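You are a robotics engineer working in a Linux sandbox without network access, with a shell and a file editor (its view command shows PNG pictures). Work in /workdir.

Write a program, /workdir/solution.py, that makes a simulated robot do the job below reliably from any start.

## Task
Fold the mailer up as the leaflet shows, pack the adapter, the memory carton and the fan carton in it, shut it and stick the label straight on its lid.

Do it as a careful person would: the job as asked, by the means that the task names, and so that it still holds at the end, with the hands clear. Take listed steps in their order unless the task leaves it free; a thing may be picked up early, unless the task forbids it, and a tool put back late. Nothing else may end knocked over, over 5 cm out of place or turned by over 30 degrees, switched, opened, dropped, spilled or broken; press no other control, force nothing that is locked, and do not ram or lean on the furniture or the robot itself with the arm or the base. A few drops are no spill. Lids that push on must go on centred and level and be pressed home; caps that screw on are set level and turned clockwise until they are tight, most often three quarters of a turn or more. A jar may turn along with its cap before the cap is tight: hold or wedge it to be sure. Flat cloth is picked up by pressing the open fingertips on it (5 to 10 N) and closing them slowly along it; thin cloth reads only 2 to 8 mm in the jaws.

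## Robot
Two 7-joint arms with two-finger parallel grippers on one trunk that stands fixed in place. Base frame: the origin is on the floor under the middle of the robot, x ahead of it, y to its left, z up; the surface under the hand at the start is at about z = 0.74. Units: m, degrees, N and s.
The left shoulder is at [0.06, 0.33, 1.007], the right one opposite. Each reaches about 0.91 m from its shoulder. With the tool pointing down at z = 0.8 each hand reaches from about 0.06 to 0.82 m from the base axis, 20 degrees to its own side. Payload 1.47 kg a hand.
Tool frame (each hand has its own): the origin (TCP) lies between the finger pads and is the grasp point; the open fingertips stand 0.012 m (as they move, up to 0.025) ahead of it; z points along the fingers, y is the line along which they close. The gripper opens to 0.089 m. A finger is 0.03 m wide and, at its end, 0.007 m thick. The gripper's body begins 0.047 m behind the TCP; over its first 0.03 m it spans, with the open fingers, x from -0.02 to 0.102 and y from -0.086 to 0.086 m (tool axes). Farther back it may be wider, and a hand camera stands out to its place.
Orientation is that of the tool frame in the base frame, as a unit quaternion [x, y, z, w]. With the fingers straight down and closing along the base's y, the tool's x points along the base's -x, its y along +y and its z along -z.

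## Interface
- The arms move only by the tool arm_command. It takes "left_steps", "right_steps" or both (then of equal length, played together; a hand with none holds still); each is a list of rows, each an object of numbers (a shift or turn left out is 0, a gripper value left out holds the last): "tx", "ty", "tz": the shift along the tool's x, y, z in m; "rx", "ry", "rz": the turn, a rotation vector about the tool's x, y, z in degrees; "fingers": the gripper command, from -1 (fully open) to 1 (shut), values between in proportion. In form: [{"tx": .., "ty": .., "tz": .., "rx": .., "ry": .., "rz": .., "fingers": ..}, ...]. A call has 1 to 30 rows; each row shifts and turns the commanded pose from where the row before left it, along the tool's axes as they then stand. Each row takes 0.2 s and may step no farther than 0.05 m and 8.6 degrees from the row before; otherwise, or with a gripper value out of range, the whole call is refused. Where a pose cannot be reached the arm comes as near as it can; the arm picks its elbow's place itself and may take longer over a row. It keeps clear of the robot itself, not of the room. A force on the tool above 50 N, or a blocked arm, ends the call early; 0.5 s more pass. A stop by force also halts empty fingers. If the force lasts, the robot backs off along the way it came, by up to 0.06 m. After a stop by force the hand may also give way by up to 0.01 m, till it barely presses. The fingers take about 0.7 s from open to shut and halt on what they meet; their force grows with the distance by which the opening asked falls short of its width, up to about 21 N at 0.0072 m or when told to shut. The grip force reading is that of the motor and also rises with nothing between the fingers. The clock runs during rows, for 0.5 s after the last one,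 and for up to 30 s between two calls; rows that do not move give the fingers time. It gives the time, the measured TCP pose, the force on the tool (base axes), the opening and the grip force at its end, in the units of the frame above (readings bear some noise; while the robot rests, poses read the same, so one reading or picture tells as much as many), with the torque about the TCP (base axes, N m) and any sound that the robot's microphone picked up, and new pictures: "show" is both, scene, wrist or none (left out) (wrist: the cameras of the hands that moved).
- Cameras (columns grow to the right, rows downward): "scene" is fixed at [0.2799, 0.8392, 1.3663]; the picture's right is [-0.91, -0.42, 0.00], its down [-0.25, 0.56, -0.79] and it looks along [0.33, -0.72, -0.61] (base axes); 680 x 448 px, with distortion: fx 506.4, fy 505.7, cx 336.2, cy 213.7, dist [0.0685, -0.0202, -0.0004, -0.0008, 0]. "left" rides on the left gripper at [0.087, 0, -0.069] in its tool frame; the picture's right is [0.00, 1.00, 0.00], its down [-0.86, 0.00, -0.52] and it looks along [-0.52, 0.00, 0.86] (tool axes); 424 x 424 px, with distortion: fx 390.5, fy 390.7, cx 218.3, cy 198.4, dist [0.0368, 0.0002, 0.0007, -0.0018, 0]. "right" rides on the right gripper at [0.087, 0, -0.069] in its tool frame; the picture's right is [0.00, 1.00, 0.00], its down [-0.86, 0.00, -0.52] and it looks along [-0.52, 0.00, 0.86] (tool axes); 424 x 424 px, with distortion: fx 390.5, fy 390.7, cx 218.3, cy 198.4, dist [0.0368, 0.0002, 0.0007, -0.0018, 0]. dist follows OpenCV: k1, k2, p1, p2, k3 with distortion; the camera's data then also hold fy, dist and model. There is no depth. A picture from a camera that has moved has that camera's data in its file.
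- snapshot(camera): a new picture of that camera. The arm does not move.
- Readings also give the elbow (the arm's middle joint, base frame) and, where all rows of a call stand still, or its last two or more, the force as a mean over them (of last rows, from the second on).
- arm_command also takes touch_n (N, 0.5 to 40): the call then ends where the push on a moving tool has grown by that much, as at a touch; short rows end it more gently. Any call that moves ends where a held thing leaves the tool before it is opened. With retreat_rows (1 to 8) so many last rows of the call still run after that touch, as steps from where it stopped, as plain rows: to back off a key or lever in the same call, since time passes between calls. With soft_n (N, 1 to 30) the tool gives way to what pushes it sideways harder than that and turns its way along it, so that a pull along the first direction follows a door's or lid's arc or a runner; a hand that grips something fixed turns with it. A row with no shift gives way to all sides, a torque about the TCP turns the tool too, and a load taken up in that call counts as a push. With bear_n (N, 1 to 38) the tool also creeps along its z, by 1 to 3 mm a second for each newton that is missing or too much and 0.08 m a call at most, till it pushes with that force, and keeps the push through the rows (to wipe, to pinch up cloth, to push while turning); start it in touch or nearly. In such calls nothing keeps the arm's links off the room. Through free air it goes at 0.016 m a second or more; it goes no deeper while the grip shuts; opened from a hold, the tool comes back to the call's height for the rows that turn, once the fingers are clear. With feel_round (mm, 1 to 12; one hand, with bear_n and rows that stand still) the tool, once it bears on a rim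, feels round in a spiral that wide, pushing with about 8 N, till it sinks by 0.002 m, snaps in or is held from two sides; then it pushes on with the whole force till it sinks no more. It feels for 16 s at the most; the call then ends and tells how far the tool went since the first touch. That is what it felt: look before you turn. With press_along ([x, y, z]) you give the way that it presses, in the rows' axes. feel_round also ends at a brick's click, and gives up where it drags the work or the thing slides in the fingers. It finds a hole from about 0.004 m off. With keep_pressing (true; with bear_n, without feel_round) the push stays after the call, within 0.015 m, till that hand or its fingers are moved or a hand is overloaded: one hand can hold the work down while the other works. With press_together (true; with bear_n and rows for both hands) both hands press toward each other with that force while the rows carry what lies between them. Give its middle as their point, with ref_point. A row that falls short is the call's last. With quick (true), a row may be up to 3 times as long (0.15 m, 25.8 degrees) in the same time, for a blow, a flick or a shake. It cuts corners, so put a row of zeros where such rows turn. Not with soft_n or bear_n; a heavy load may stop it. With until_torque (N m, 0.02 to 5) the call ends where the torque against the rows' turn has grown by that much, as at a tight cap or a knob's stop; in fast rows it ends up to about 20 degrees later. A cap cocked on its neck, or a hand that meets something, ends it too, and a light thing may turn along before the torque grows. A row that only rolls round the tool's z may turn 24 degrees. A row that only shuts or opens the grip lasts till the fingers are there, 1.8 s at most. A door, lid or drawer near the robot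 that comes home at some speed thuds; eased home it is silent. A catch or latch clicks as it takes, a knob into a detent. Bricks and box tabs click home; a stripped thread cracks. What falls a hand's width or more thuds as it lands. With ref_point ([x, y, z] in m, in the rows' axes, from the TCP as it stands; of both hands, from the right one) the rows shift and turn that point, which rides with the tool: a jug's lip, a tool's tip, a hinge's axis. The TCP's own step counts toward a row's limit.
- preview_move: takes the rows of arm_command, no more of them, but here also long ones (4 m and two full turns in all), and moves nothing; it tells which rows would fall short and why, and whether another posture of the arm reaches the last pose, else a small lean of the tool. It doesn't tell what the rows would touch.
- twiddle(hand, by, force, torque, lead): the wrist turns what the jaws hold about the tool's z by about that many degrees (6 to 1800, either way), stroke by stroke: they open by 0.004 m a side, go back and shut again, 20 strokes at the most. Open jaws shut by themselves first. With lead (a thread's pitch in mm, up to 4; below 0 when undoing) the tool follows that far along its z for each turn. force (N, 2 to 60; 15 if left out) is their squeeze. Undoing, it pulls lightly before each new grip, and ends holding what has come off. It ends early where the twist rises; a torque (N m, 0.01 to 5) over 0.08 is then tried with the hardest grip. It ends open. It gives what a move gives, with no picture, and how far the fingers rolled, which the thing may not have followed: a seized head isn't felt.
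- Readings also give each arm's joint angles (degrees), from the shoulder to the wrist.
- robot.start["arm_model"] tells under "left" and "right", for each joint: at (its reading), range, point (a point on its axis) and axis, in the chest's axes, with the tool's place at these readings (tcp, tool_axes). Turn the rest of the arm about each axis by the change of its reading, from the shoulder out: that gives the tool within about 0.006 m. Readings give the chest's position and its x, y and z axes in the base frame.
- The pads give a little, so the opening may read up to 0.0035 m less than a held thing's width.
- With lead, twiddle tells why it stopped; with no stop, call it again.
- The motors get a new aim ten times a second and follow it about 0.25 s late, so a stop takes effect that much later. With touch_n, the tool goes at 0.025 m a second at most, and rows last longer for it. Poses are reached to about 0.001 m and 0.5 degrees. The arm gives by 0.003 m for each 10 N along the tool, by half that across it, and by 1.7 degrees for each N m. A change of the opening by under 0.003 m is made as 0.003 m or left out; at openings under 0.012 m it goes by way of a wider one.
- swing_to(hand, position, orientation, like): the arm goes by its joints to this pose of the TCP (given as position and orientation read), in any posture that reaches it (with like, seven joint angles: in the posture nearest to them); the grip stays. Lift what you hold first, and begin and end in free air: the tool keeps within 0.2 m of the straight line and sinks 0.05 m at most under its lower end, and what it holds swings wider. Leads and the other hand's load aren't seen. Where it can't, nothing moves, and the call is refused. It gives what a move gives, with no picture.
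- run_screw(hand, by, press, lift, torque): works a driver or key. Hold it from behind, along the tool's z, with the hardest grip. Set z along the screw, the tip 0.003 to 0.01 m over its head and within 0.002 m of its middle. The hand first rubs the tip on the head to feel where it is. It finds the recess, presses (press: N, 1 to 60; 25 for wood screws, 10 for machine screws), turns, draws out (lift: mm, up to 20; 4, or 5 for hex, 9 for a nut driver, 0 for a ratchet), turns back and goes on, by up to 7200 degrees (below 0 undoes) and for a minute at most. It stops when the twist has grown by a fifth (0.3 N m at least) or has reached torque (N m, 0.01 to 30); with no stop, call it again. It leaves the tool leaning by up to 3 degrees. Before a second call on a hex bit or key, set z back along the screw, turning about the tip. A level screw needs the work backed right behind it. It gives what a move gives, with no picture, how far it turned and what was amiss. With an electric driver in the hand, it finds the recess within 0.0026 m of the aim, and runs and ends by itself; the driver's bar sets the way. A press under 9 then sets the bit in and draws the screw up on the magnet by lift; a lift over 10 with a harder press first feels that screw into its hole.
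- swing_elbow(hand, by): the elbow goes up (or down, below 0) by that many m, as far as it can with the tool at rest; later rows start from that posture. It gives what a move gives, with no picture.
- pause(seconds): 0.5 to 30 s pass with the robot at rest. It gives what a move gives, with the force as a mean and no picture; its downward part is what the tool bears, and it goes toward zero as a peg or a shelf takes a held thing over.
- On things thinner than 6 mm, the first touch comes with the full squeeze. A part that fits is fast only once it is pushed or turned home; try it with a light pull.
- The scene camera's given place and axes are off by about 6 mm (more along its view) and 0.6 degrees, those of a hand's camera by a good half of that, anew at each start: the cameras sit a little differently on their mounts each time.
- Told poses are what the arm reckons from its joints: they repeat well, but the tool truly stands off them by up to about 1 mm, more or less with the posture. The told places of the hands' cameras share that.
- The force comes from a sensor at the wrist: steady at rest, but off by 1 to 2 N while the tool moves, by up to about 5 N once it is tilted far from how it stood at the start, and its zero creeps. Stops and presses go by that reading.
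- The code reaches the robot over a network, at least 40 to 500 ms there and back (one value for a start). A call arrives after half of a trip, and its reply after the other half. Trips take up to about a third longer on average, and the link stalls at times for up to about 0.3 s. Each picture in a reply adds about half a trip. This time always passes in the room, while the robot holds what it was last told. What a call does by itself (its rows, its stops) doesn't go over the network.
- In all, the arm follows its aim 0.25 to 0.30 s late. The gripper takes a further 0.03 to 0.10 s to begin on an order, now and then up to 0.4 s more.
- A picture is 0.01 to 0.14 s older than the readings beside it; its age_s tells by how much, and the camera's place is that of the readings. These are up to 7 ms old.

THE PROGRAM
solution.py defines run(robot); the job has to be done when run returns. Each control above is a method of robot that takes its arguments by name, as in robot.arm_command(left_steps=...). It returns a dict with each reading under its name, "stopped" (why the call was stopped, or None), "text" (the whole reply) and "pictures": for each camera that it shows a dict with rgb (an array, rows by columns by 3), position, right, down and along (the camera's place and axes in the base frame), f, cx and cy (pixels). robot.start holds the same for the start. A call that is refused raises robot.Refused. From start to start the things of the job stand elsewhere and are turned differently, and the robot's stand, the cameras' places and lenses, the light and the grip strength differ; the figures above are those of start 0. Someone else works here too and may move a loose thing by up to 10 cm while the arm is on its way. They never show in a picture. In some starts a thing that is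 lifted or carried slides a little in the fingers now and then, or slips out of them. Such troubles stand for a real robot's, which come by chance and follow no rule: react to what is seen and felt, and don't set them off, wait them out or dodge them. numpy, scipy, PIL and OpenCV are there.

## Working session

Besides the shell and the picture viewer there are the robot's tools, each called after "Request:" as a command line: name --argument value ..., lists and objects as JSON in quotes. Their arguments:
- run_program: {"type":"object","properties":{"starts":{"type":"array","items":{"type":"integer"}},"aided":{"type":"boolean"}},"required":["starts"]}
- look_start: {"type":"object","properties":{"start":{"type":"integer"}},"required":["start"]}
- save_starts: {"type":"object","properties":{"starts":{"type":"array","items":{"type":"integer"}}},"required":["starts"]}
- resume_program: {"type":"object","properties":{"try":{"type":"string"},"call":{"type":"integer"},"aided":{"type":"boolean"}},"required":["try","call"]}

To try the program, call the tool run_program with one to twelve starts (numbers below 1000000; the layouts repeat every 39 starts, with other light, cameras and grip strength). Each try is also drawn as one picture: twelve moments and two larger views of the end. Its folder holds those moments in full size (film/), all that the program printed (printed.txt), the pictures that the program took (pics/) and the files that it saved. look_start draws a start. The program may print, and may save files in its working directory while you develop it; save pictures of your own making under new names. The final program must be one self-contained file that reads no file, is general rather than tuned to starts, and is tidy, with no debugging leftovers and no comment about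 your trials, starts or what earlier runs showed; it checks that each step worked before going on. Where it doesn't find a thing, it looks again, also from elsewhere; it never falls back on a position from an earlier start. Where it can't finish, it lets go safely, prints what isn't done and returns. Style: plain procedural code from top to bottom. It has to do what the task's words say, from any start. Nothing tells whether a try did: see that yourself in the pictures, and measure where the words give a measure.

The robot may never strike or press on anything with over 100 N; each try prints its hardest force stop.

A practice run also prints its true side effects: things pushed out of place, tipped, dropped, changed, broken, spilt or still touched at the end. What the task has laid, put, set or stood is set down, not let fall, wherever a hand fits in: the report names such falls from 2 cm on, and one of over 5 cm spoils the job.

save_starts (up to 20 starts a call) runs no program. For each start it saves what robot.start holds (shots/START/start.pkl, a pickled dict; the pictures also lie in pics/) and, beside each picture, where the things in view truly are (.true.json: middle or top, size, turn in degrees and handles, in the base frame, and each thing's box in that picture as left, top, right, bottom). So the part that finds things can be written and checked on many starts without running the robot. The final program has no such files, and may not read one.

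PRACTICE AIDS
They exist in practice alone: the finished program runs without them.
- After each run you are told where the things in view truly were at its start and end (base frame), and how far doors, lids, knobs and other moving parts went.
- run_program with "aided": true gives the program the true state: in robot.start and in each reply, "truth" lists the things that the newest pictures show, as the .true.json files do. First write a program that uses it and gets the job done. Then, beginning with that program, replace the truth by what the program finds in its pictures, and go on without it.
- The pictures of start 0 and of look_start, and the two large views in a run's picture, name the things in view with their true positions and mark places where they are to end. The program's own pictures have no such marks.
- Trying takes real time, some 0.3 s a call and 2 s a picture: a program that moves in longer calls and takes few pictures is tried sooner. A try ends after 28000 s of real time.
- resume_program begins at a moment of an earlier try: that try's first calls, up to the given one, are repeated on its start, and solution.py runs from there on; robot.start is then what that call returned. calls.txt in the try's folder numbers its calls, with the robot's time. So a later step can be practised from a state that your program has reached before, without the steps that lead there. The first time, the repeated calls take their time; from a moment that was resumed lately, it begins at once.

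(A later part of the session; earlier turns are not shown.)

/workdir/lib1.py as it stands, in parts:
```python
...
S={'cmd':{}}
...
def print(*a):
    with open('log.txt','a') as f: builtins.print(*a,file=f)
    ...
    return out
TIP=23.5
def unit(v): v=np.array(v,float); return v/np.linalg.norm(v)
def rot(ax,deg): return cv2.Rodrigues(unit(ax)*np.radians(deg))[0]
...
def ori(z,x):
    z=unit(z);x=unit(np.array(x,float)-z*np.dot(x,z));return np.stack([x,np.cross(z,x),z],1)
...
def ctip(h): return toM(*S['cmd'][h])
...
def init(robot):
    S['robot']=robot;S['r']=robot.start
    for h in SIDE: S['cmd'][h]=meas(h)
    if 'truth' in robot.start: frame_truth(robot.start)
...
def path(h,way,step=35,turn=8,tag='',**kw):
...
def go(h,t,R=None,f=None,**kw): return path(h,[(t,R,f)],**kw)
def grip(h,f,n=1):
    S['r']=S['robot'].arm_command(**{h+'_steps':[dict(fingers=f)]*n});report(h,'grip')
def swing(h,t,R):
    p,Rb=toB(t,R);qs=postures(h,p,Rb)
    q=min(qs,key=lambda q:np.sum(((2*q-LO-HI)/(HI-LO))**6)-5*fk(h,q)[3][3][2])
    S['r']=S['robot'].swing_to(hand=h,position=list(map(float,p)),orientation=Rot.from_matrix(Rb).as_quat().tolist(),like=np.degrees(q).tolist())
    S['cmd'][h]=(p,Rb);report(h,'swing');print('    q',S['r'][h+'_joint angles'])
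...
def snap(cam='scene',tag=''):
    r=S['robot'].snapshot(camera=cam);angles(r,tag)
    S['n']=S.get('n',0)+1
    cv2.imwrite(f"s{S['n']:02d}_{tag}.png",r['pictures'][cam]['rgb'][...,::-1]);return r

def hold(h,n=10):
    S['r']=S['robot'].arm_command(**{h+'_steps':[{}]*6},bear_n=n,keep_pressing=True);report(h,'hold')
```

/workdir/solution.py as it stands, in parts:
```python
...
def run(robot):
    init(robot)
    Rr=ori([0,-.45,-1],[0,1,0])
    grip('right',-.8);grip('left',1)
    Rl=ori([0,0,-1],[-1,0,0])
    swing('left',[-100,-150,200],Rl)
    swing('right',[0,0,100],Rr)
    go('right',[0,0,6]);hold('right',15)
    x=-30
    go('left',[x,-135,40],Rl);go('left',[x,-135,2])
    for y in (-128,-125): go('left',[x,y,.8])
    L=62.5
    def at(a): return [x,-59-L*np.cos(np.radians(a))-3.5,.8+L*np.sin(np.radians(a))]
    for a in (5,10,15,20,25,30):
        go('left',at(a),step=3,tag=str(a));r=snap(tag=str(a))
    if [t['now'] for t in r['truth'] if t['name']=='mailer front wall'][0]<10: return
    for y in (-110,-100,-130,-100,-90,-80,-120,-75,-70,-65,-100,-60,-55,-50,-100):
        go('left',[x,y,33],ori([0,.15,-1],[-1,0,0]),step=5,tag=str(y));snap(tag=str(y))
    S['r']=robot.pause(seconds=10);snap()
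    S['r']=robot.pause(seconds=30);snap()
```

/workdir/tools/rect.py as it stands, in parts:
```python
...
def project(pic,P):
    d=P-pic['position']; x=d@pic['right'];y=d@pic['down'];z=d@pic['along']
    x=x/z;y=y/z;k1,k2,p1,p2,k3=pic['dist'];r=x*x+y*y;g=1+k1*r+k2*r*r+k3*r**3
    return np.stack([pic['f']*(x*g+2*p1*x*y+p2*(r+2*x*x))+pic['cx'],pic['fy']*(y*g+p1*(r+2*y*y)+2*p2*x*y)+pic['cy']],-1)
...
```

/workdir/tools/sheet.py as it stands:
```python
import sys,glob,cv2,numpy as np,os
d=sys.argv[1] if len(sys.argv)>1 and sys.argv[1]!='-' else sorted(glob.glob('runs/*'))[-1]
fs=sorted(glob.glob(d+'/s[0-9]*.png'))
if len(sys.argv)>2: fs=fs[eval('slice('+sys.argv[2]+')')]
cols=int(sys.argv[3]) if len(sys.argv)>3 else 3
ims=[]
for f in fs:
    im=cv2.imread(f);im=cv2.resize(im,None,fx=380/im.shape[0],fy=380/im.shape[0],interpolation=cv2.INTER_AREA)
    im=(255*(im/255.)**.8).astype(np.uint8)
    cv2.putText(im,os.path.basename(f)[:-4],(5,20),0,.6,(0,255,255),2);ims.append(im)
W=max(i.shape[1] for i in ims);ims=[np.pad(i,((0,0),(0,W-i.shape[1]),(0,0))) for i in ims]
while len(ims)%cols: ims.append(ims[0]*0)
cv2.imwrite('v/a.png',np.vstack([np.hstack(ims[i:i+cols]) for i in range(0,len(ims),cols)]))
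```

Request:
run_program --starts '[35]' --aided true

```text
start 35: the program ran to its end; ended at 31 s after 22 calls; force stops 0; side effects: post box is still touched; picture: runs/011_start35/film.png
truly, at the start (base frame, m): mailer middle [0.515, -0.001, 0.741], turned -88.0 degrees; adapter middle [0.61, 0.336, 0.758], turned -87.0 degrees; mailer inside top [0.519, 0.0, 0.743], turned -88.0 degrees; memory carton middle [0.534, 0.332, 0.754], turned -87.0 degrees; fan carton middle [0.453, 0.327, 0.755], turned -87.0 degrees; label middle [0.628, -0.253, 0.815], turned -58.0 degrees; mailer right front ear middle [0.429, -0.119, 0.741], turned to -0.0 degrees (shut 90.0, open 0.0); mailer right outer wall middle [0.518, -0.126, 0.741], turned to -0.0 degrees (shut 90.0, open 0.0); mailer right wall top middle [0.52, -0.16, 0.741], turned to 0.0 degrees (shut 90.0, open 0.0); mailer right inner wall middle [0.521, -0.195, 0.741], turned to 0.0 degrees (shut 90.0, open 0.0); mailer front wall middle [0.425, -0.003, 0.741], turned to 0.0 degrees (shut 90.0, open 0.0); mailer right back ear middle [0.607, -0.114, 0.741], turned to 0.0 degrees (shut 90.0, open 0.0); label feeder middle [0.66, -0.234, 0.777], turned -58.0 degrees; mailer back wall middle [0.605, 0.002, 0.741], turned to -0.0 degrees (shut 90.0, open 0.0); mailer left inner wall middle [0.509, 0.193, 0.741], turned to 0.0 degrees (shut 90.0, open 0.0); mailer left wall top middle [0.51, 0.159, 0.741], turned to 0.0 degrees (shut 90.0, open 0.0)
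truly, at the end (base frame, m): mailer middle [0.515, -0.001, 0.741], turned -88.0 degrees; adapter middle [0.61, 0.336, 0.758], turned -87.0 degrees; mailer inside top [0.519, 0.0, 0.743], turned -88.0 degrees; memory carton middle [0.534, 0.332, 0.754], turned -87.0 degrees; fan carton middle [0.453, 0.327, 0.755], turned -87.0 degrees; label middle [0.628, -0.253, 0.815], turned -58.0 degrees; mailer front wall middle [0.425, -0.003, 0.742], turned to 0.1 degrees (shut 90.0, open 0.0); mailer back wall middle [0.605, 0.002, 0.741], turned to 0.0 degrees (shut 90.0, open 0.0); mailer left front ear middle [0.422, 0.113, 0.742], turned to 0.0 degrees (shut 90.0, open 0.0); mailer right outer wall middle [0.518, -0.125, 0.741], turned to 0.0 degrees (shut 90.0, open 0.0); mailer left outer wall middle [0.511, 0.124, 0.741], turned to 0.0 degrees (shut 90.0, open 0.0); mailer right back ear middle [0.607, -0.114, 0.742], turned to 0.0 degrees (shut 90.0, open 0.0); mailer left back ear middle [0.6, 0.118, 0.741], turned to 0.0 degrees (shut 90.0, open 0.0); mailer right front ear middle [0.429, -0.119, 0.742], turned to 0.0 degrees (shut 90.0, open 0.0); mailer right wall top middle [0.519, -0.16, 0.741], turned to 0.0 degrees (shut 90.0, open 0.0); mailer left wall top middle [0.51, 0.159, 0.741], turned to -0.0 degrees (shut 90.0, open 0.0)
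truly, parts that move: mailer right front ear turns from 90 (shut) to 0 (open) degrees: -0 at the start, -0 to -0 on the way, 0 at the end; mailer right outer wall turns from 90 (shut) to 0 (open) degrees: -0 at the start, -0 to -0 on the way, 0 at the end; mailer right wall top turns from 90 (shut) to 0 (open) degrees: 0 at the start, 0 to 0 on the way, 0 at the end; mailer right inner wall turns from 90 (shut) to 0 (open) degrees: 0 at the start, 0 to 0 on the way, 0 at the end; mailer front wall turns from 90 (shut) to 0 (open) degrees: 0 at the start, 0 to 7.3 on the way, 0.1 at the end; mailer right back ear turns from 90 (shut) to 0 (open) degrees: 0 at the start, 0 to 0 on the way, 0 at the end; mailer back wall turns from 90 (shut) to 0 (open) degrees: -0 at the start, -0 to -0 on the way, 0 at the end; mailer left inner wall turns from 90 (shut) to 0 (open) degrees: 0 at the start, 0 to 0 on the way, 0 at the end
```

```bash
cd /workdir; ./lg
```

```text
grip r [125.3 -75. 243.6] F [0. 0. 0.1] w 80.1 
grip l [-253.1 -83.5 303.3] F [0. 0.1 0. ] 
swing l [-100.4 -150.3 200.3] F [-0.1 0. 0.4] 
 q [9.9, -18.2, 26.0, 134.1, 8.7, 62.7, 122.8]
swing r [ 0.5 -0. 100.2] F [-0.3 -0.2 -0.1] w 80.1 
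 q [31.3, 44.2, -1.3, 69.4, 12.2, 88.4, 25.4]
 r [-0.9 0.2 6.2] F [-0.4 -0.2 0.2] w 80.1 
hold r [ 0.2 -1.5 0.4] err [ 0.2 -1.5 -5.6] F [ 1.7 0.1 15.6] w 82.5 
 l [ -30.6 -134.5 39.4] F [-0. -0.2 0.1] 
 l [ -29.9 -134.6 1.7] F [-0.1 0. 0.2] 
 l [ -29.6 -127.2 0.8] F [ 0.3 -0. 0.4] 
 l [ -29.8 -126.8 0.9] err [ 0.2 -1.8 0.1] F [-0.9 -3.9 2.5] 
5 l [ -29.9 -126.7 4.7] err [ 0.1 -1.9 -1.5] F [ 0.1 -2.6 -0.9] 
 5 ANG FW=3.4 [0. 0. 1.] -88.0 0
10 l [ -29.8 -126.2 9.4] err [ 0.2 -2.1 -2.3] F [-0.1 -3.2 -1.6] 
 10 ANG [0. 0. 1.] -88.0 0
15 l [ -29.7 -122.4 16.7] F [0. 0.3 0.2] 
 15 ANG [0. 0. 1.] -88.0 0
20 l [ -29.2 -120.8 21.9] F [-0.1 0. 0.2] 
 20 ANG [0. 0. 1.] -88.0 0
25 l [ -29.4 -119.1 27.6] F [-0.2 -0.2 -0.2] 
 25 ANG [0. 0. 1.] -88.0 0
30 l [ -29.5 -116.1 32.3] F [-0.3 0.1 0.1] 
 30 ANG [0. 0. 1.] -88.0 0
```

```bash
cd /workdir; sed -i "s/hold('right',15)/hold('right',25)/; s/-3.5,.8+L/-0.5,.8+L/; s/for y in (-128,-125)/for y in (-128,-122)/" solution.py
```

```text
(no output)
```

Request:
run_program --starts '[35]' --aided true

```text
start 35: the program ran to its end; ended at 30 s after 22 calls; force stops 0; side effects: post box is still touched; picture: runs/012_start35/film.png
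truly, at the start (base frame, m): mailer middle [0.515, -0.001, 0.741], turned -88.0 degrees; adapter middle [0.61, 0.336, 0.758], turned -87.0 degrees; mailer inside top [0.519, 0.0, 0.743], turned -88.0 degrees; memory carton middle [0.534, 0.332, 0.754], turned -87.0 degrees; fan carton middle [0.453, 0.327, 0.755], turned -87.0 degrees; label middle [0.628, -0.253, 0.815], turned -58.0 degrees; mailer right front ear middle [0.429, -0.119, 0.741], turned to -0.0 degrees (shut 90.0, open 0.0); mailer right outer wall middle [0.518, -0.126, 0.741], turned to -0.0 degrees (shut 90.0, open 0.0); mailer right wall top middle [0.52, -0.16, 0.741], turned to 0.0 degrees (shut 90.0, open 0.0); mailer right inner wall middle [0.521, -0.195, 0.741], turned to 0.0 degrees (shut 90.0, open 0.0); mailer front wall middle [0.425, -0.003, 0.741], turned to 0.0 degrees (shut 90.0, open 0.0); mailer right back ear middle [0.607, -0.114, 0.741], turned to 0.0 degrees (shut 90.0, open 0.0); label feeder middle [0.66, -0.234, 0.777], turned -58.0 degrees; mailer back wall middle [0.605, 0.002, 0.741], turned to -0.0 degrees (shut 90.0, open 0.0); mailer left inner wall middle [0.509, 0.193, 0.741], turned to 0.0 degrees (shut 90.0, open 0.0); mailer left wall top middle [0.51, 0.159, 0.741], turned to 0.0 degrees (shut 90.0, open 0.0)
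truly, at the end (base frame, m): mailer middle [0.515, 0.0, 0.741], turned -88.0 degrees; adapter middle [0.61, 0.336, 0.758], turned -87.0 degrees; mailer inside top [0.519, 0.0, 0.743], turned -88.0 degrees; memory carton middle [0.534, 0.332, 0.754], turned -87.0 degrees; fan carton middle [0.453, 0.327, 0.755], turned -87.0 degrees; label middle [0.628, -0.253, 0.815], turned -58.0 degrees; mailer front wall middle [0.425, -0.003, 0.742], turned to 0.1 degrees (shut 90.0, open 0.0); mailer back wall middle [0.606, 0.002, 0.742], turned to 0.0 degrees (shut 90.0, open 0.0); mailer left front ear middle [0.422, 0.113, 0.742], turned to -0.0 degrees (shut 90.0, open 0.0); mailer left outer wall middle [0.511, 0.125, 0.741], turned to 0.0 degrees (shut 90.0, open 0.0); mailer right outer wall middle [0.518, -0.125, 0.741], turned to 0.0 degrees (shut 90.0, open 0.0); mailer left back ear middle [0.601, 0.118, 0.742], turned to 0.0 degrees (shut 90.0, open 0.0); mailer right back ear middle [0.607, -0.114, 0.742], turned to 0.0 degrees (shut 90.0, open 0.0); mailer right front ear middle [0.429, -0.119, 0.742], turned to -0.0 degrees (shut 90.0, open 0.0); mailer left wall top middle [0.51, 0.159, 0.742], turned to -0.0 degrees (shut 90.0, open 0.0); mailer right wall top middle [0.519, -0.16, 0.742], turned to -0.0 degrees (shut 90.0, open 0.0)
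truly, parts that move: mailer right front ear turns from 90 (shut) to 0 (open) degrees: -0 at the start, -0 to -0 on the way, -0 at the end; mailer right outer wall turns from 90 (shut) to 0 (open) degrees: -0 at the start, -0 to -0 on the way, 0 at the end; mailer right wall top turns from 90 (shut) to 0 (open) degrees: 0 at the start, 0 to 0 on the way, -0 at the end; mailer right inner wall turns from 90 (shut) to 0 (open) degrees: 0 at the start, 0 to 0 on the way, 0 at the end; mailer front wall turns from 90 (shut) to 0 (open) degrees: 0 at the start, 0 to 11.8 on the way, 0.1 at the end; mailer right back ear turns from 90 (shut) to 0 (open) degrees: 0 at the start, 0 to 0 on the way, 0 at the end; mailer back wall turns from 90 (shut) to 0 (open) degrees: -0 at the start, -0 to -0 on the way, 0 at the end; mailer left inner wall turns from 90 (shut) to 0 (open) degrees: 0 at the start, 0 to 0 on the way, 0 at the end
```

```bash
cd /workdir; ./lg | tail -n +8
```

```text
hold r [-0.6 -2.3 -1. ] err [-0.6 -2.3 -7. ] ang 1.5 F [ 2.5 1.1 24.2] w 84.8 
 l [ -29.4 -134.8 40.6] F [ 0.1 -0. 0.4] 
 l [ -30. -135.4 1.2] F [-0.1 -0.1 0.2] 
 l [ -30. -127.7 0.8] F [-0. -0.1 0. ] 
 l [ -29.8 -126.5 1.1] err [ 0.2 -4.5 0.3] F [ 0.1 -6.6 3.2] 
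5 l [ -29.9 -126.3 4.4] err [ 0.1 -4.5 -1.8] F [ 0.6 -5.9 -0.8] 
 5 ANG FW=3.1 [-1. 0. 1.] -88.0 0
10 l [ -30.2 -125.8 9. ] err [-0.2 -4.7 -2.7] F [-0.4 -5.1 -1.2] 
 10 ANG FW=7.4 [-1. 0. 1.] -88.0 0
15 l [ -30. -124.9 14.1] err [-0. -5.1 -2.9] F [-0.6 -5.4 -1.9] 
 15 ANG FW=11.8 [-1. 0. 1.] -88.0 0
20 l [ -29.7 -117.9 22.6] F [ 0.2 -0. 0.1] 
 20 ANG [-1. 0. 1.] -88.0 0
25 l [ -29.3 -116.8 27. ] F [0.1 0.1 0.2] 
 25 ANG [-1. 0. 1.] -88.0 0
30 l [ -29.9 -113.6 32. ] F [ 0. 0. -0.1] 
 30 ANG [-1. 0. 1.] -88.0 0
```

```bash
cd /workdir; cat lib1.py > solution.py; cat >> solution.py <<'E'
def run(robot):
    init(robot)
    Rr=ori([0,-.45,-1],[0,1,0])
    grip('right',-.8);grip('left',1)
    Rl=ori([0,0,-1],[-1,0,0])
    swing('left',[-100,-150,200],Rl)
    swing('right',[0,0,100],Rr)
    go('right',[0,0,6]);hold('right',28)
    x=-30
    go('left',[x,-135,40],Rl);go('left',[x,-135,2])
    for y in (-128,-118): go('left',[x,y,.3])
    L=62.5
    def at(a): return [x,-59-L*np.cos(np.radians(a))+3.5,.3+L*np.sin(np.radians(a))]
    path('left',[(at(a),None) for a in (8,16,24,32)]);r=snap()
    if [t['now'] for t in r['truth'] if t['name']=='mailer front wall'][0]<10: return
    for y in (-100,-130,-100,-90,-80,-120,-75,-70,-65,-100,-60,-55,-50,-100):
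        go('left',[x,y,31],ori([0,.15,-1],[-1,0,0]),step=5,tag=str(y));snap(tag=str(y))
    S['r']=robot.pause(seconds=10);snap()
    S['r']=robot.pause(seconds=30);snap()
E
```

```text
(no output)
```

Request:
run_program --starts '[35]' --aided true

```text
start 35: the program ran to its end; ended at 23 s after 12 calls; force stops 0; side effects: post box is still touched; picture: runs/013_start35/film.png
truly, at the start (base frame, m): mailer middle [0.515, -0.001, 0.741], turned -88.0 degrees; adapter middle [0.61, 0.336, 0.758], turned -87.0 degrees; mailer inside top [0.519, 0.0, 0.743], turned -88.0 degrees; memory carton middle [0.534, 0.332, 0.754], turned -87.0 degrees; fan carton middle [0.453, 0.327, 0.755], turned -87.0 degrees; label middle [0.628, -0.253, 0.815], turned -58.0 degrees; mailer right front ear middle [0.429, -0.119, 0.741], turned to -0.0 degrees (shut 90.0, open 0.0); mailer right outer wall middle [0.518, -0.126, 0.741], turned to -0.0 degrees (shut 90.0, open 0.0); mailer right wall top middle [0.52, -0.16, 0.741], turned to 0.0 degrees (shut 90.0, open 0.0); mailer right inner wall middle [0.521, -0.195, 0.741], turned to 0.0 degrees (shut 90.0, open 0.0); mailer front wall middle [0.425, -0.003, 0.741], turned to 0.0 degrees (shut 90.0, open 0.0); mailer right back ear middle [0.607, -0.114, 0.741], turned to 0.0 degrees (shut 90.0, open 0.0); label feeder middle [0.66, -0.234, 0.777], turned -58.0 degrees; mailer back wall middle [0.605, 0.002, 0.741], turned to -0.0 degrees (shut 90.0, open 0.0); mailer left inner wall middle [0.509, 0.193, 0.741], turned to 0.0 degrees (shut 90.0, open 0.0); mailer left wall top middle [0.51, 0.159, 0.741], turned to 0.0 degrees (shut 90.0, open 0.0)
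truly, at the end (base frame, m): mailer middle [0.516, 0.0, 0.741], turned -89.0 degrees; adapter middle [0.61, 0.336, 0.758], turned -87.0 degrees; mailer inside top [0.52, 0.0, 0.743], turned -89.0 degrees; memory carton middle [0.534, 0.332, 0.754], turned -87.0 degrees; fan carton middle [0.453, 0.327, 0.755], turned -87.0 degrees; label middle [0.628, -0.253, 0.815], turned -58.0 degrees; mailer front wall middle [0.425, -0.002, 0.741], turned to 0.0 degrees (shut 90.0, open 0.0); mailer back wall middle [0.606, 0.002, 0.742], turned to 0.0 degrees (shut 90.0, open 0.0); mailer left front ear middle [0.424, 0.114, 0.742], turned to 0.0 degrees (shut 90.0, open 0.0); mailer right outer wall middle [0.519, -0.125, 0.742], turned to 0.0 degrees (shut 90.0, open 0.0); mailer left outer wall middle [0.513, 0.125, 0.742], turned to 0.1 degrees (shut 90.0, open 0.0); mailer right back ear middle [0.608, -0.114, 0.742], turned to 0.0 degrees (shut 90.0, open 0.0); mailer left back ear middle [0.602, 0.118, 0.742], turned to 0.1 degrees (shut 90.0, open 0.0); mailer right front ear middle [0.429, -0.118, 0.742], turned to 0.0 degrees (shut 90.0, open 0.0); mailer right wall top middle [0.519, -0.16, 0.742], turned to 0.0 degrees (shut 90.0, open 0.0); mailer left wall top middle [0.512, 0.16, 0.742], turned to -0.0 degrees (shut 90.0, open 0.0)
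truly, parts that move: mailer right front ear turns from 90 (shut) to 0 (open) degrees: -0 at the start, -0 to -0 on the way, 0 at the end; mailer right outer wall turns from 90 (shut) to 0 (open) degrees: -0 at the start, -0 to -0 on the way, 0 at the end; mailer right wall top turns from 90 (shut) to 0 (open) degrees: 0 at the start, 0 to 0 on the way, 0 at the end; mailer right inner wall turns from 90 (shut) to 0 (open) degrees: 0 at the start, 0 to 0 on the way, 0 at the end; mailer front wall turns from 90 (shut) to 0 (open) degrees: 0 at the start, 0 to 0 on the way, 0 at the end; mailer right back ear turns from 90 (shut) to 0 (open) degrees: 0 at the start, 0 to 0 on the way, 0 at the end; mailer back wall turns from 90 (shut) to 0 (open) degrees: -0 at the start, -0 to -0 on the way, 0 at the end; mailer left inner wall turns from 90 (shut) to 0 (open) degrees: 0 at the start, 0 to 0 on the way, 0 at the end
```

```bash
cd /workdir; ./lg | tail -n +8
```

```text
hold r [-0.6 -2.5 -1.4] err [-0.6 -2.5 -7.4] ang 1.6 F [ 5.4 -0.8 28.4] w 85.7 
 l [ -29.4 -135.1 40.4] F [ 0.2 -0. 0.3] 
 l [ -29.5 -135.6 1.9] F [-0.1 0.1 0. ] 
 l [ -29.5 -128.8 0.9] F [-0.4 -0.9 2.5] 
 l [ -29.6 -126. 1.1] err [ 0.4 -8. 0.8] F [ -1.1 -12.9 9. ] 
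 l [ -30.5 -108.4 33.7] F [0. 0.2 0. ] 
 ANG [-1. 1. 1.] -89.0 0
```

```bash
cd /workdir; sed -i 's/^TIP=23.5/TIP=24.2/' lib1.py; cat >> lib1.py <<'E'
def F(w): return float(np.clip(1-w/44.45,-1,1))
def short(w): return 54.26-np.sqrt(55**2-(w/2-9)**2)
def now(r,name): return ([t['now'] for t in r['truth'] if t['name']=='mailer '+name]+[np.nan])[0]
E
cat lib1.py > solution.py; cat >> solution.py <<'E'
def piv(th,sq,press,x=0,yi=-33,up=0):
    P=np.array([x,yi,3.+up]);Q=np.array([x,-59,1.5])+rot(X,-th)@[0,-62.5,-1.5]
    u=unit(P-Q);w=np.linalg.norm(P-Q)-6.5
    z=np.cross(u,X);z=z*np.sign(-z[2])
    t=Q+u*w/2+z*short(w-sq/2)-Z*press
    return t,ori(z,[-1,0,0]),F(w-sq)
def run(robot):
    init(robot)
    go('right',ctip('right')[0]+[150,0,0])
    t,R,f=piv(0,0,0,up=3)
    grip('left',f)
    swing('left',t+[0,-6,100],R)
    go('left',t+[0,-6,5]);go('left',t+[0,-6,0]);go('left',t+[0,1,0],step=3)
    path('left',[piv(0,0,4)]);path('left',[piv(0,4,4)]);snap()
    for a in (5,10,20,30,40,50):
        path('left',[piv(a,4,5)],turn=4);print(S['r']['left_torque'],S['r']['left_grasp_force']);r=snap(tag=str(a))
        if now(r,'front wall')<a/4: return
    grip('left',-1);go('left',ctip('left')[0]+[0,-10,80]);snap()
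E
```

```text
(no output)
```

Request:
run_program --starts '[35]' --aided true

```text
start 35: the program ran to its end; ended at 20 s after 13 calls; force stops 0; side effects: post box is still touched; picture: runs/014_start35/film.png
truly, at the start (base frame, m): mailer middle [0.515, -0.001, 0.741], turned -88.0 degrees; adapter middle [0.61, 0.336, 0.758], turned -87.0 degrees; mailer inside top [0.519, 0.0, 0.743], turned -88.0 degrees; memory carton middle [0.534, 0.332, 0.754], turned -87.0 degrees; fan carton middle [0.453, 0.327, 0.755], turned -87.0 degrees; label middle [0.628, -0.253, 0.815], turned -58.0 degrees; mailer right front ear middle [0.429, -0.119, 0.741], turned to -0.0 degrees (shut 90.0, open 0.0); mailer right outer wall middle [0.518, -0.126, 0.741], turned to -0.0 degrees (shut 90.0, open 0.0); mailer right wall top middle [0.52, -0.16, 0.741], turned to 0.0 degrees (shut 90.0, open 0.0); mailer right inner wall middle [0.521, -0.195, 0.741], turned to 0.0 degrees (shut 90.0, open 0.0); mailer front wall middle [0.425, -0.003, 0.741], turned to 0.0 degrees (shut 90.0, open 0.0); mailer right back ear middle [0.607, -0.114, 0.741], turned to 0.0 degrees (shut 90.0, open 0.0); label feeder middle [0.66, -0.234, 0.777], turned -58.0 degrees; mailer back wall middle [0.605, 0.002, 0.741], turned to -0.0 degrees (shut 90.0, open 0.0); mailer left inner wall middle [0.509, 0.193, 0.741], turned to 0.0 degrees (shut 90.0, open 0.0); mailer left wall top middle [0.51, 0.159, 0.741], turned to 0.0 degrees (shut 90.0, open 0.0)
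truly, at the end (base frame, m): mailer middle [0.516, -0.001, 0.742], turned -88.0 degrees; adapter middle [0.61, 0.336, 0.758], turned -87.0 degrees; mailer inside top [0.52, -0.001, 0.743], turned -88.0 degrees; memory carton middle [0.534, 0.332, 0.754], turned -87.0 degrees; fan carton middle [0.453, 0.327, 0.755], turned -87.0 degrees; label middle [0.628, -0.253, 0.815], turned -58.0 degrees; mailer front wall middle [0.426, -0.003, 0.742], turned to 0.6 degrees (shut 90.0, open 0.0); mailer right front ear middle [0.43, -0.12, 0.742], turned to 0.0 degrees (shut 90.0, open 0.0); mailer left front ear middle [0.423, 0.113, 0.742], turned to 0.0 degrees (shut 90.0, open 0.0); mailer right outer wall middle [0.52, -0.126, 0.742], turned to 0.0 degrees (shut 90.0, open 0.0); mailer left outer wall middle [0.512, 0.124, 0.742], turned to 0.0 degrees (shut 90.0, open 0.0); mailer back wall middle [0.607, 0.002, 0.742], turned to -0.0 degrees (shut 90.0, open 0.0); mailer right wall top middle [0.521, -0.16, 0.742], turned to 0.0 degrees (shut 90.0, open 0.0); mailer left wall top middle [0.511, 0.159, 0.742], turned to -0.0 degrees (shut 90.0, open 0.0); mailer right back ear middle [0.609, -0.114, 0.742], turned to 0.0 degrees (shut 90.0, open 0.0); mailer left back ear middle [0.601, 0.118, 0.742], turned to 0.0 degrees (shut 90.0, open 0.0)
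truly, parts that move: mailer right front ear turns from 90 (shut) to 0 (open) degrees: -0 at the start, -0 to -0 on the way, 0 at the end; mailer right outer wall turns from 90 (shut) to 0 (open) degrees: -0 at the start, -0 to -0 on the way, 0 at the end; mailer right wall top turns from 90 (shut) to 0 (open) degrees: 0 at the start, 0 to 0 on the way, 0 at the end; mailer right inner wall turns from 90 (shut) to 0 (open) degrees: 0 at the start, 0 to 0 on the way, 0 at the end; mailer front wall turns from 90 (shut) to 0 (open) degrees: 0 at the start, 0 to 3.2 on the way, 0.6 at the end; mailer right back ear turns from 90 (shut) to 0 (open) degrees: 0 at the start, 0 to 0 on the way, 0 at the end; mailer back wall turns from 90 (shut) to 0 (open) degrees: -0 at the start, -0 to -0 on the way, -0 at the end; mailer left inner wall turns from 90 (shut) to 0 (open) degrees: 0 at the start, 0 to 0 on the way, 0 at the end
```

```bash
cd /workdir; ./lg
```

```text
 r [275.4 -75.6 242.4] F [-0.4 -0.3 -0.1] w 88.7 
grip l [-253.1 -83.4 302.6] F [-0.4 -0.1 0.1] w 81.9 
swing l [ -0.6 -85.5 93.4] F [ 0.3 -0. 0.2] w 81.9 
 q [94.6, 18.8, -53.4, 122.4, 17.2, 44.5, 122.7]
 l [ 1. -85. -1.1] F [0. 0. 0.1] w 81.9 
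 l [ 0.8 -85.8 -5.8] F [1.1 0.1 3.4] w 82.5 
 l [ -0.1 -79.3 -5.6] F [-0.5 -1.7 3.3] w 82.5 
 l [ -0.1 -78.3 -7.7] err [-0.1 1.9 4.5] F [-1.1 -0.9 9.8] w 83.6 
 l [ 0.3 -78.1 -6.8] err [0.3 2.1 4.7] F [-1. -1. 9.2] w 80.8 
 ANG [0. 1. 1.] -88.0 0
 l [ 0.3 -78.4 -4.9] err [0.3 2.3 4.6] F [-1.4 -1.7 10.1] w 81.3 
[0.04, -0.43, -0.02] 7.7
 5 ANG FW=3.2 [0. 1. 1.] -88.0 0
 l [ 0.4 -76.6 -1.5] F [ 0.3 -0.6 2. ] w 78.4 stopped in row 1 (left hand): the held thing left the tool; the comman 
[0.0, -0.08, -0.03] 0.3
 10 ANG [0. 1. 2.] -88.0 0
```

```bash
cd /workdir; cat > tools/topv.py <<'E'
import pickle,numpy as np,cv2,sys
sys.path.insert(0,'tools')
from rect import project
ims=[]
k=190
for s in range(40):
    st=pickle.load(open(f'shots/{s%39}/start.pkl','rb'))
    Y,X=np.meshgrid(0.8-np.arange(int(1.5*k))/k,1.1-np.arange(int(0.95*k))/k)
    P=np.stack([X,Y,0*X+.743],-1)
    pic=st['pictures']['scene'];uv=project(pic,P).astype(np.float32)
    im=cv2.remap(pic['rgb'][...,::-1],uv[...,0],uv[...,1],cv2.INTER_AREA)
    im=(255*(im/255.)**.7).astype(np.uint8)
    for x in (.3,.4,.5): cv2.line(im,(0,int((1.1-x)*k)),(400,int((1.1-x)*k)),(0,0,255) if x==.4 else (255,0,0),1)
    cv2.line(im,(int(.8*k),0),(int(.8*k),400),(255,0,0),1)
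    cv2.putText(im,str(s),(3,18),0,.6,(0,255,255),2);ims.append(im)
cv2.imwrite('v/a.png',np.vstack([np.hstack(ims[i:i+5]) for i in range(0,40,5)]))
E
python3 tools/topv.py
```

```text
(no output)
```

View /workdir/v/a.png

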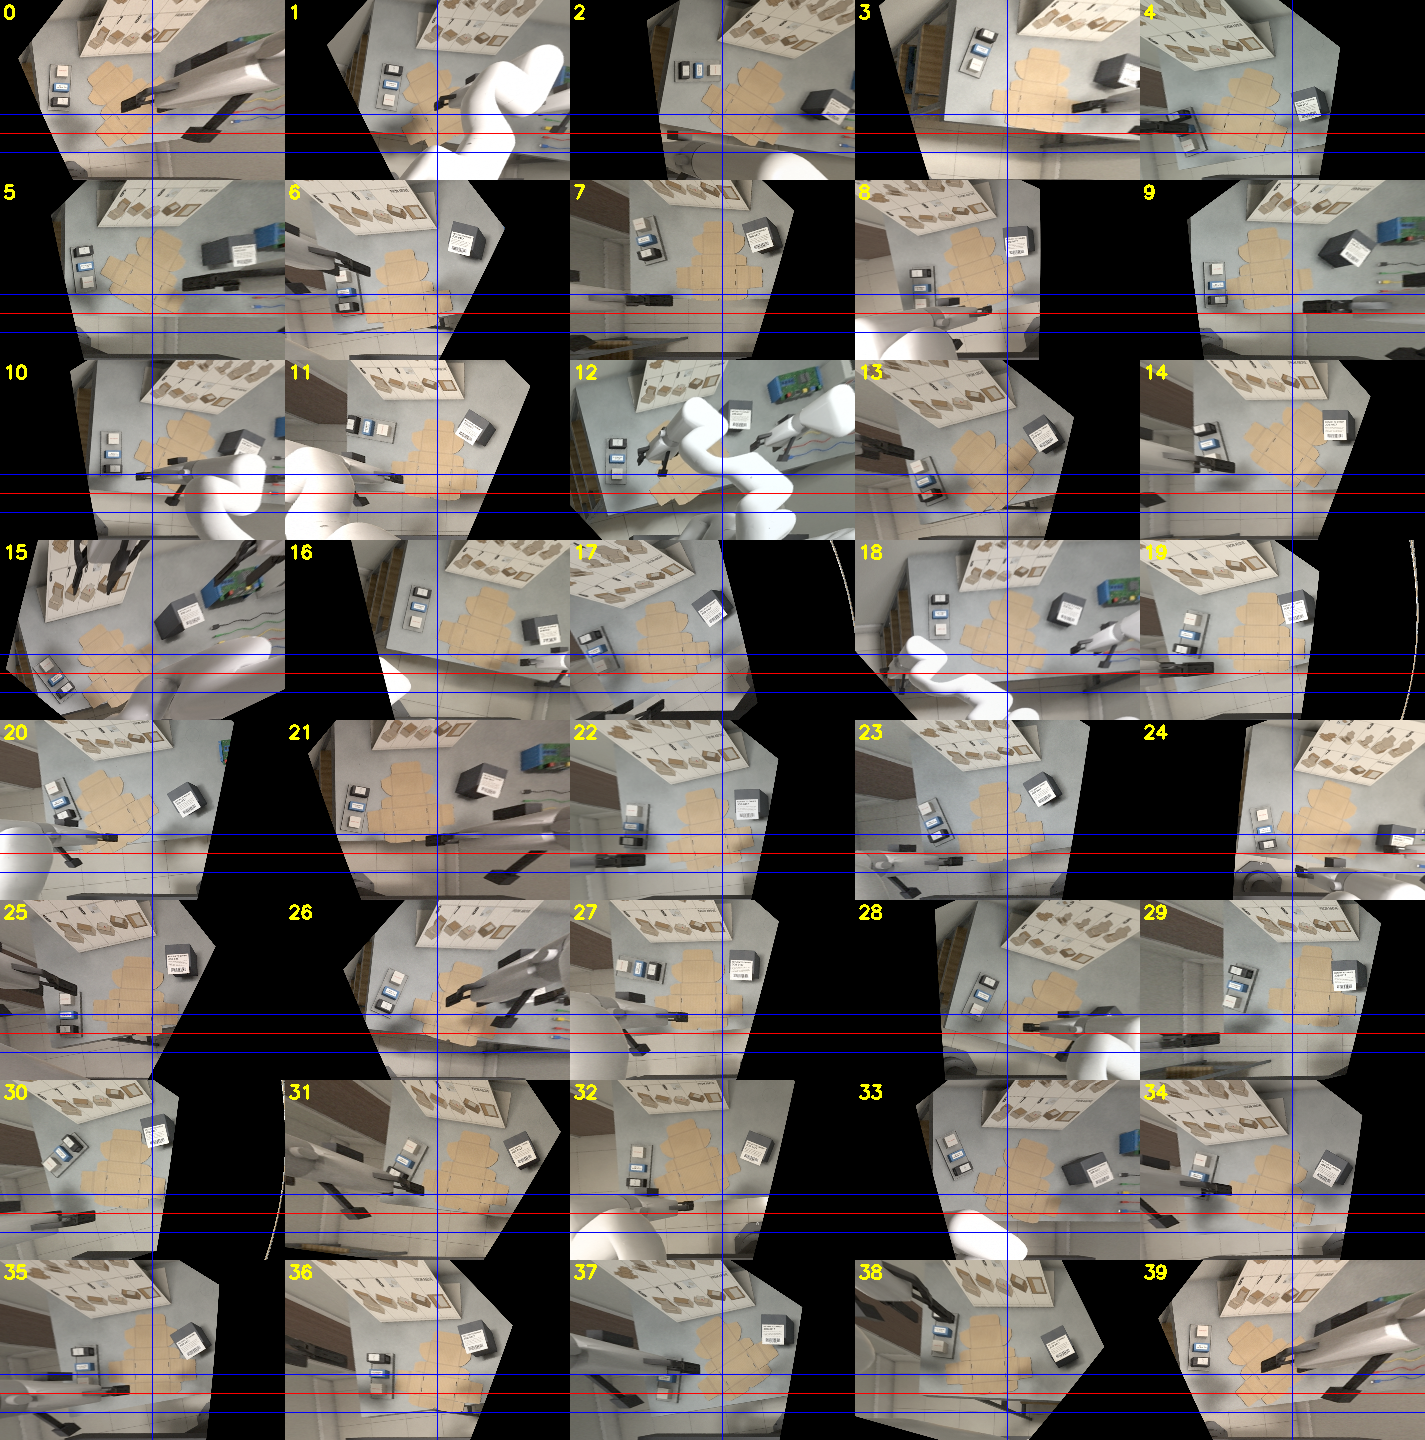

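```bash
cd /workdir; cat lib1.py > solution.py; cat >> solution.py <<'E'
def fw(th,x=0,psi=35,r=34,off=0):
    Q=rot(X,-th);e=Q@[0,-1,0];n=Q@Z
    z=-e*np.cos(np.radians(psi))+X*np.sin(np.radians(psi))
    return np.array([x,-59,1.5])+e*r+n*off,ori(z,e-X)
def run(robot):
    init(robot)
    go('right',ctip('right')[0]+[100,0,0])
    t,R=fw(20)
    grip('left',F(60))
    swing('left',t-R[:,2]*80+Z*30,R)
    go('left',t-R[:,2]*60);go('left',t);snap('left');grip('left',1);snap()
    prev=20
    for a,b in ((20,0),(40,15),(60,35),(90,65),(105,80),(115,90),(125,100)):
        for th in np.arange(prev,a+1,10)[1:]:
            path('left',[fw(th)],turn=4);print('   tq',np.array(S['r']['left_torque'])@S['MR']*100)
        path('left',[fw(a)],turn=4);snap(tag=str(a))
        t,R=fw(a)
        grip('left',F(50));snap(tag='open');
        S['r']=robot.pause(seconds=5);r=snap(tag='open');b=now(r,'front wall')
        path('left',[fw(b)]);grip('left',1);prev=b
E
```

```text
(no output)
```

Request:
run_program --starts '[6]' --aided true

```text
start 6: the program crashed; ended at 3 s after 3 calls; force stops 0; side effects: none; picture: runs/015_start6/film.png
truly, at the start (base frame, m): mailer middle [0.421, 0.153, 0.741], turned -80.0 degrees; adapter middle [0.408, 0.443, 0.758], turned 98.0 degrees; mailer inside top [0.425, 0.154, 0.743], turned -80.0 degrees; memory carton middle [0.483, 0.454, 0.754], turned 98.0 degrees; fan carton middle [0.564, 0.465, 0.755], turned 98.0 degrees; label middle [0.695, -0.173, 0.815], turned -103.0 degrees; mailer right outer wall middle [0.442, 0.03, 0.741], turned to -0.0 degrees (shut 90.0, open 0.0); mailer right wall top middle [0.448, -0.005, 0.741], turned to 0.0 degrees (shut 90.0, open 0.0); mailer right inner wall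 middle [0.453, -0.038, 0.741], turned to 0.0 degrees (shut 90.0, open 0.0); mailer right back ear middle [0.528, 0.054, 0.741], turned to 0.0 degrees (shut 90.0, open 0.0); mailer right front ear middle [0.352, 0.023, 0.741], turned to -0.0 degrees (shut 90.0, open 0.0); mailer back wall middle [0.51, 0.168, 0.741], turned to -0.0 degrees (shut 90.0, open 0.0); mailer right lid wing middle [0.616, 0.08, 0.741], turned to 0.0 degrees (shut 90.0, open 0.0); mailer front wall middle [0.332, 0.138, 0.741], turned to -0.0 degrees (shut 90.0, open 0.0); mailer lid middle [0.597, 0.183, 0.741], turned to -0.0 degrees (shut 90.0, open 0.0); grey work tray middle [0.489, 0.454, 0.744], turned 98.0 degrees
truly, at the end (base frame, m): mailer middle [0.421, 0.153, 0.741], turned -80.0 degrees; adapter middle [0.408, 0.443, 0.758], turned 98.0 degrees; mailer inside top [0.425, 0.154, 0.743], turned -80.0 degrees; memory carton middle [0.483, 0.454, 0.754], turned 98.0 degrees; fan carton middle [0.564, 0.465, 0.755], turned 98.0 degrees; label middle [0.695, -0.173, 0.815], turned -103.0 degrees; mailer right inner wall middle [0.453, -0.038, 0.741], turned to 0.0 degrees (shut 90.0, open 0.0); mailer right wall top middle [0.448, -0.005, 0.741], turned to 0.0 degrees (shut 90.0, open 0.0); mailer right outer wall middle [0.442, 0.03, 0.741], turned to -0.0 degrees (shut 90.0, open 0.0); mailer right back ear middle [0.528, 0.054, 0.741], turned to 0.0 degrees (shut 90.0, open 0.0); mailer right front ear middle [0.352, 0.023, 0.741], turned to -0.0 degrees (shut 90.0, open 0.0); mailer right lid wing middle [0.616, 0.08, 0.741], turned to 0.0 degrees (shut 90.0, open 0.0); grey work tray middle [0.489, 0.454, 0.744], turned 98.0 degrees; mailer back wall middle [0.51, 0.168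, 0.741], turned to -0.0 degrees (shut 90.0, open 0.0); label feeder middle [0.731, -0.182, 0.777], turned -103.0 degrees; mailer front wall middle [0.332, 0.138, 0.741], turned to -0.0 degrees (shut 90.0, open 0.0)
truly, parts that move: mailer right outer wall turns from 90 (shut) to 0 (open) degrees: -0 at the start, -0 to -0 on the way, -0 at the end; mailer right wall top turns from 90 (shut) to 0 (open) degrees: 0 at the start, 0 to 0 on the way, 0 at the end; mailer right inner wall turns from 90 (shut) to 0 (open) degrees: 0 at the start, 0 to 0 on the way, 0 at the end; mailer right back ear turns from 90 (shut) to 0 (open) degrees: 0 at the start, 0 to 0 on the way, 0 at the end; mailer right front ear turns from 90 (shut) to 0 (open) degrees: -0 at the start, -0 to -0 on the way, -0 at the end; mailer back wall turns from 90 (shut) to 0 (open) degrees: -0 at the start, -0 to -0 on the way, -0 at the end; mailer right lid wing turns from 90 (shut) to 0 (open) degrees: 0 at the start, 0 to 0 on the way, 0 at the end; mailer front wall turns from 90 (shut) to 0 (open) degrees: -0 at the start, -0 to -0 on the way, -0 at the end
Traceback (most recent call last):
  File "solution.py", line 123, in run
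    swing('left',t-R[:,2]*80+Z*30,R)
    ~~~~~^^^^^^^^^^^^^^^^^^^^^^^^^^^
  File "solution.py", line 96, in swing
    S['r']=S['robot'].swing_to(hand=h,position=list(map(float,p)),orientation=Rot.from_matrix(Rb).as_quat().tolist(),like=np.degrees(q).tolist())
           ~~~~~~~~~~~~~~~~~~~^^^^^^^^^^^^^^^^^^^^^^^^^^^^^^^^^^^^^^^^^^^^^^^^^^^^^^^^^^^^^^^^^^^^^^^^^^^^^^^^^^^^^^^^^^^^^^^^^^^^^^^^^^^^^^^^^^^
Refused: it found no way there; nothing moved
```

```bash
cd /workdir; ./lg; python3 tools/sheet.py - 0,24,3 4
```

```text
 r [227.3 18.5 245. ] F [-0.2 -0.2 0.2] w 88.8 
grip l [-324.7 46.7 322.2] F [-0.2 -0.2 0.1] w 60.0 Traceback (most recent call last):
  File "/workdir/tools/sheet.py", line 11, in <module>
    W=max(i.shape[1] for i in ims);ims=[np.pad(i,((0,0),(0,W-i.shape[1]),(0,0))) for i in ims]
ValueError: max() iterable argument is empty
```

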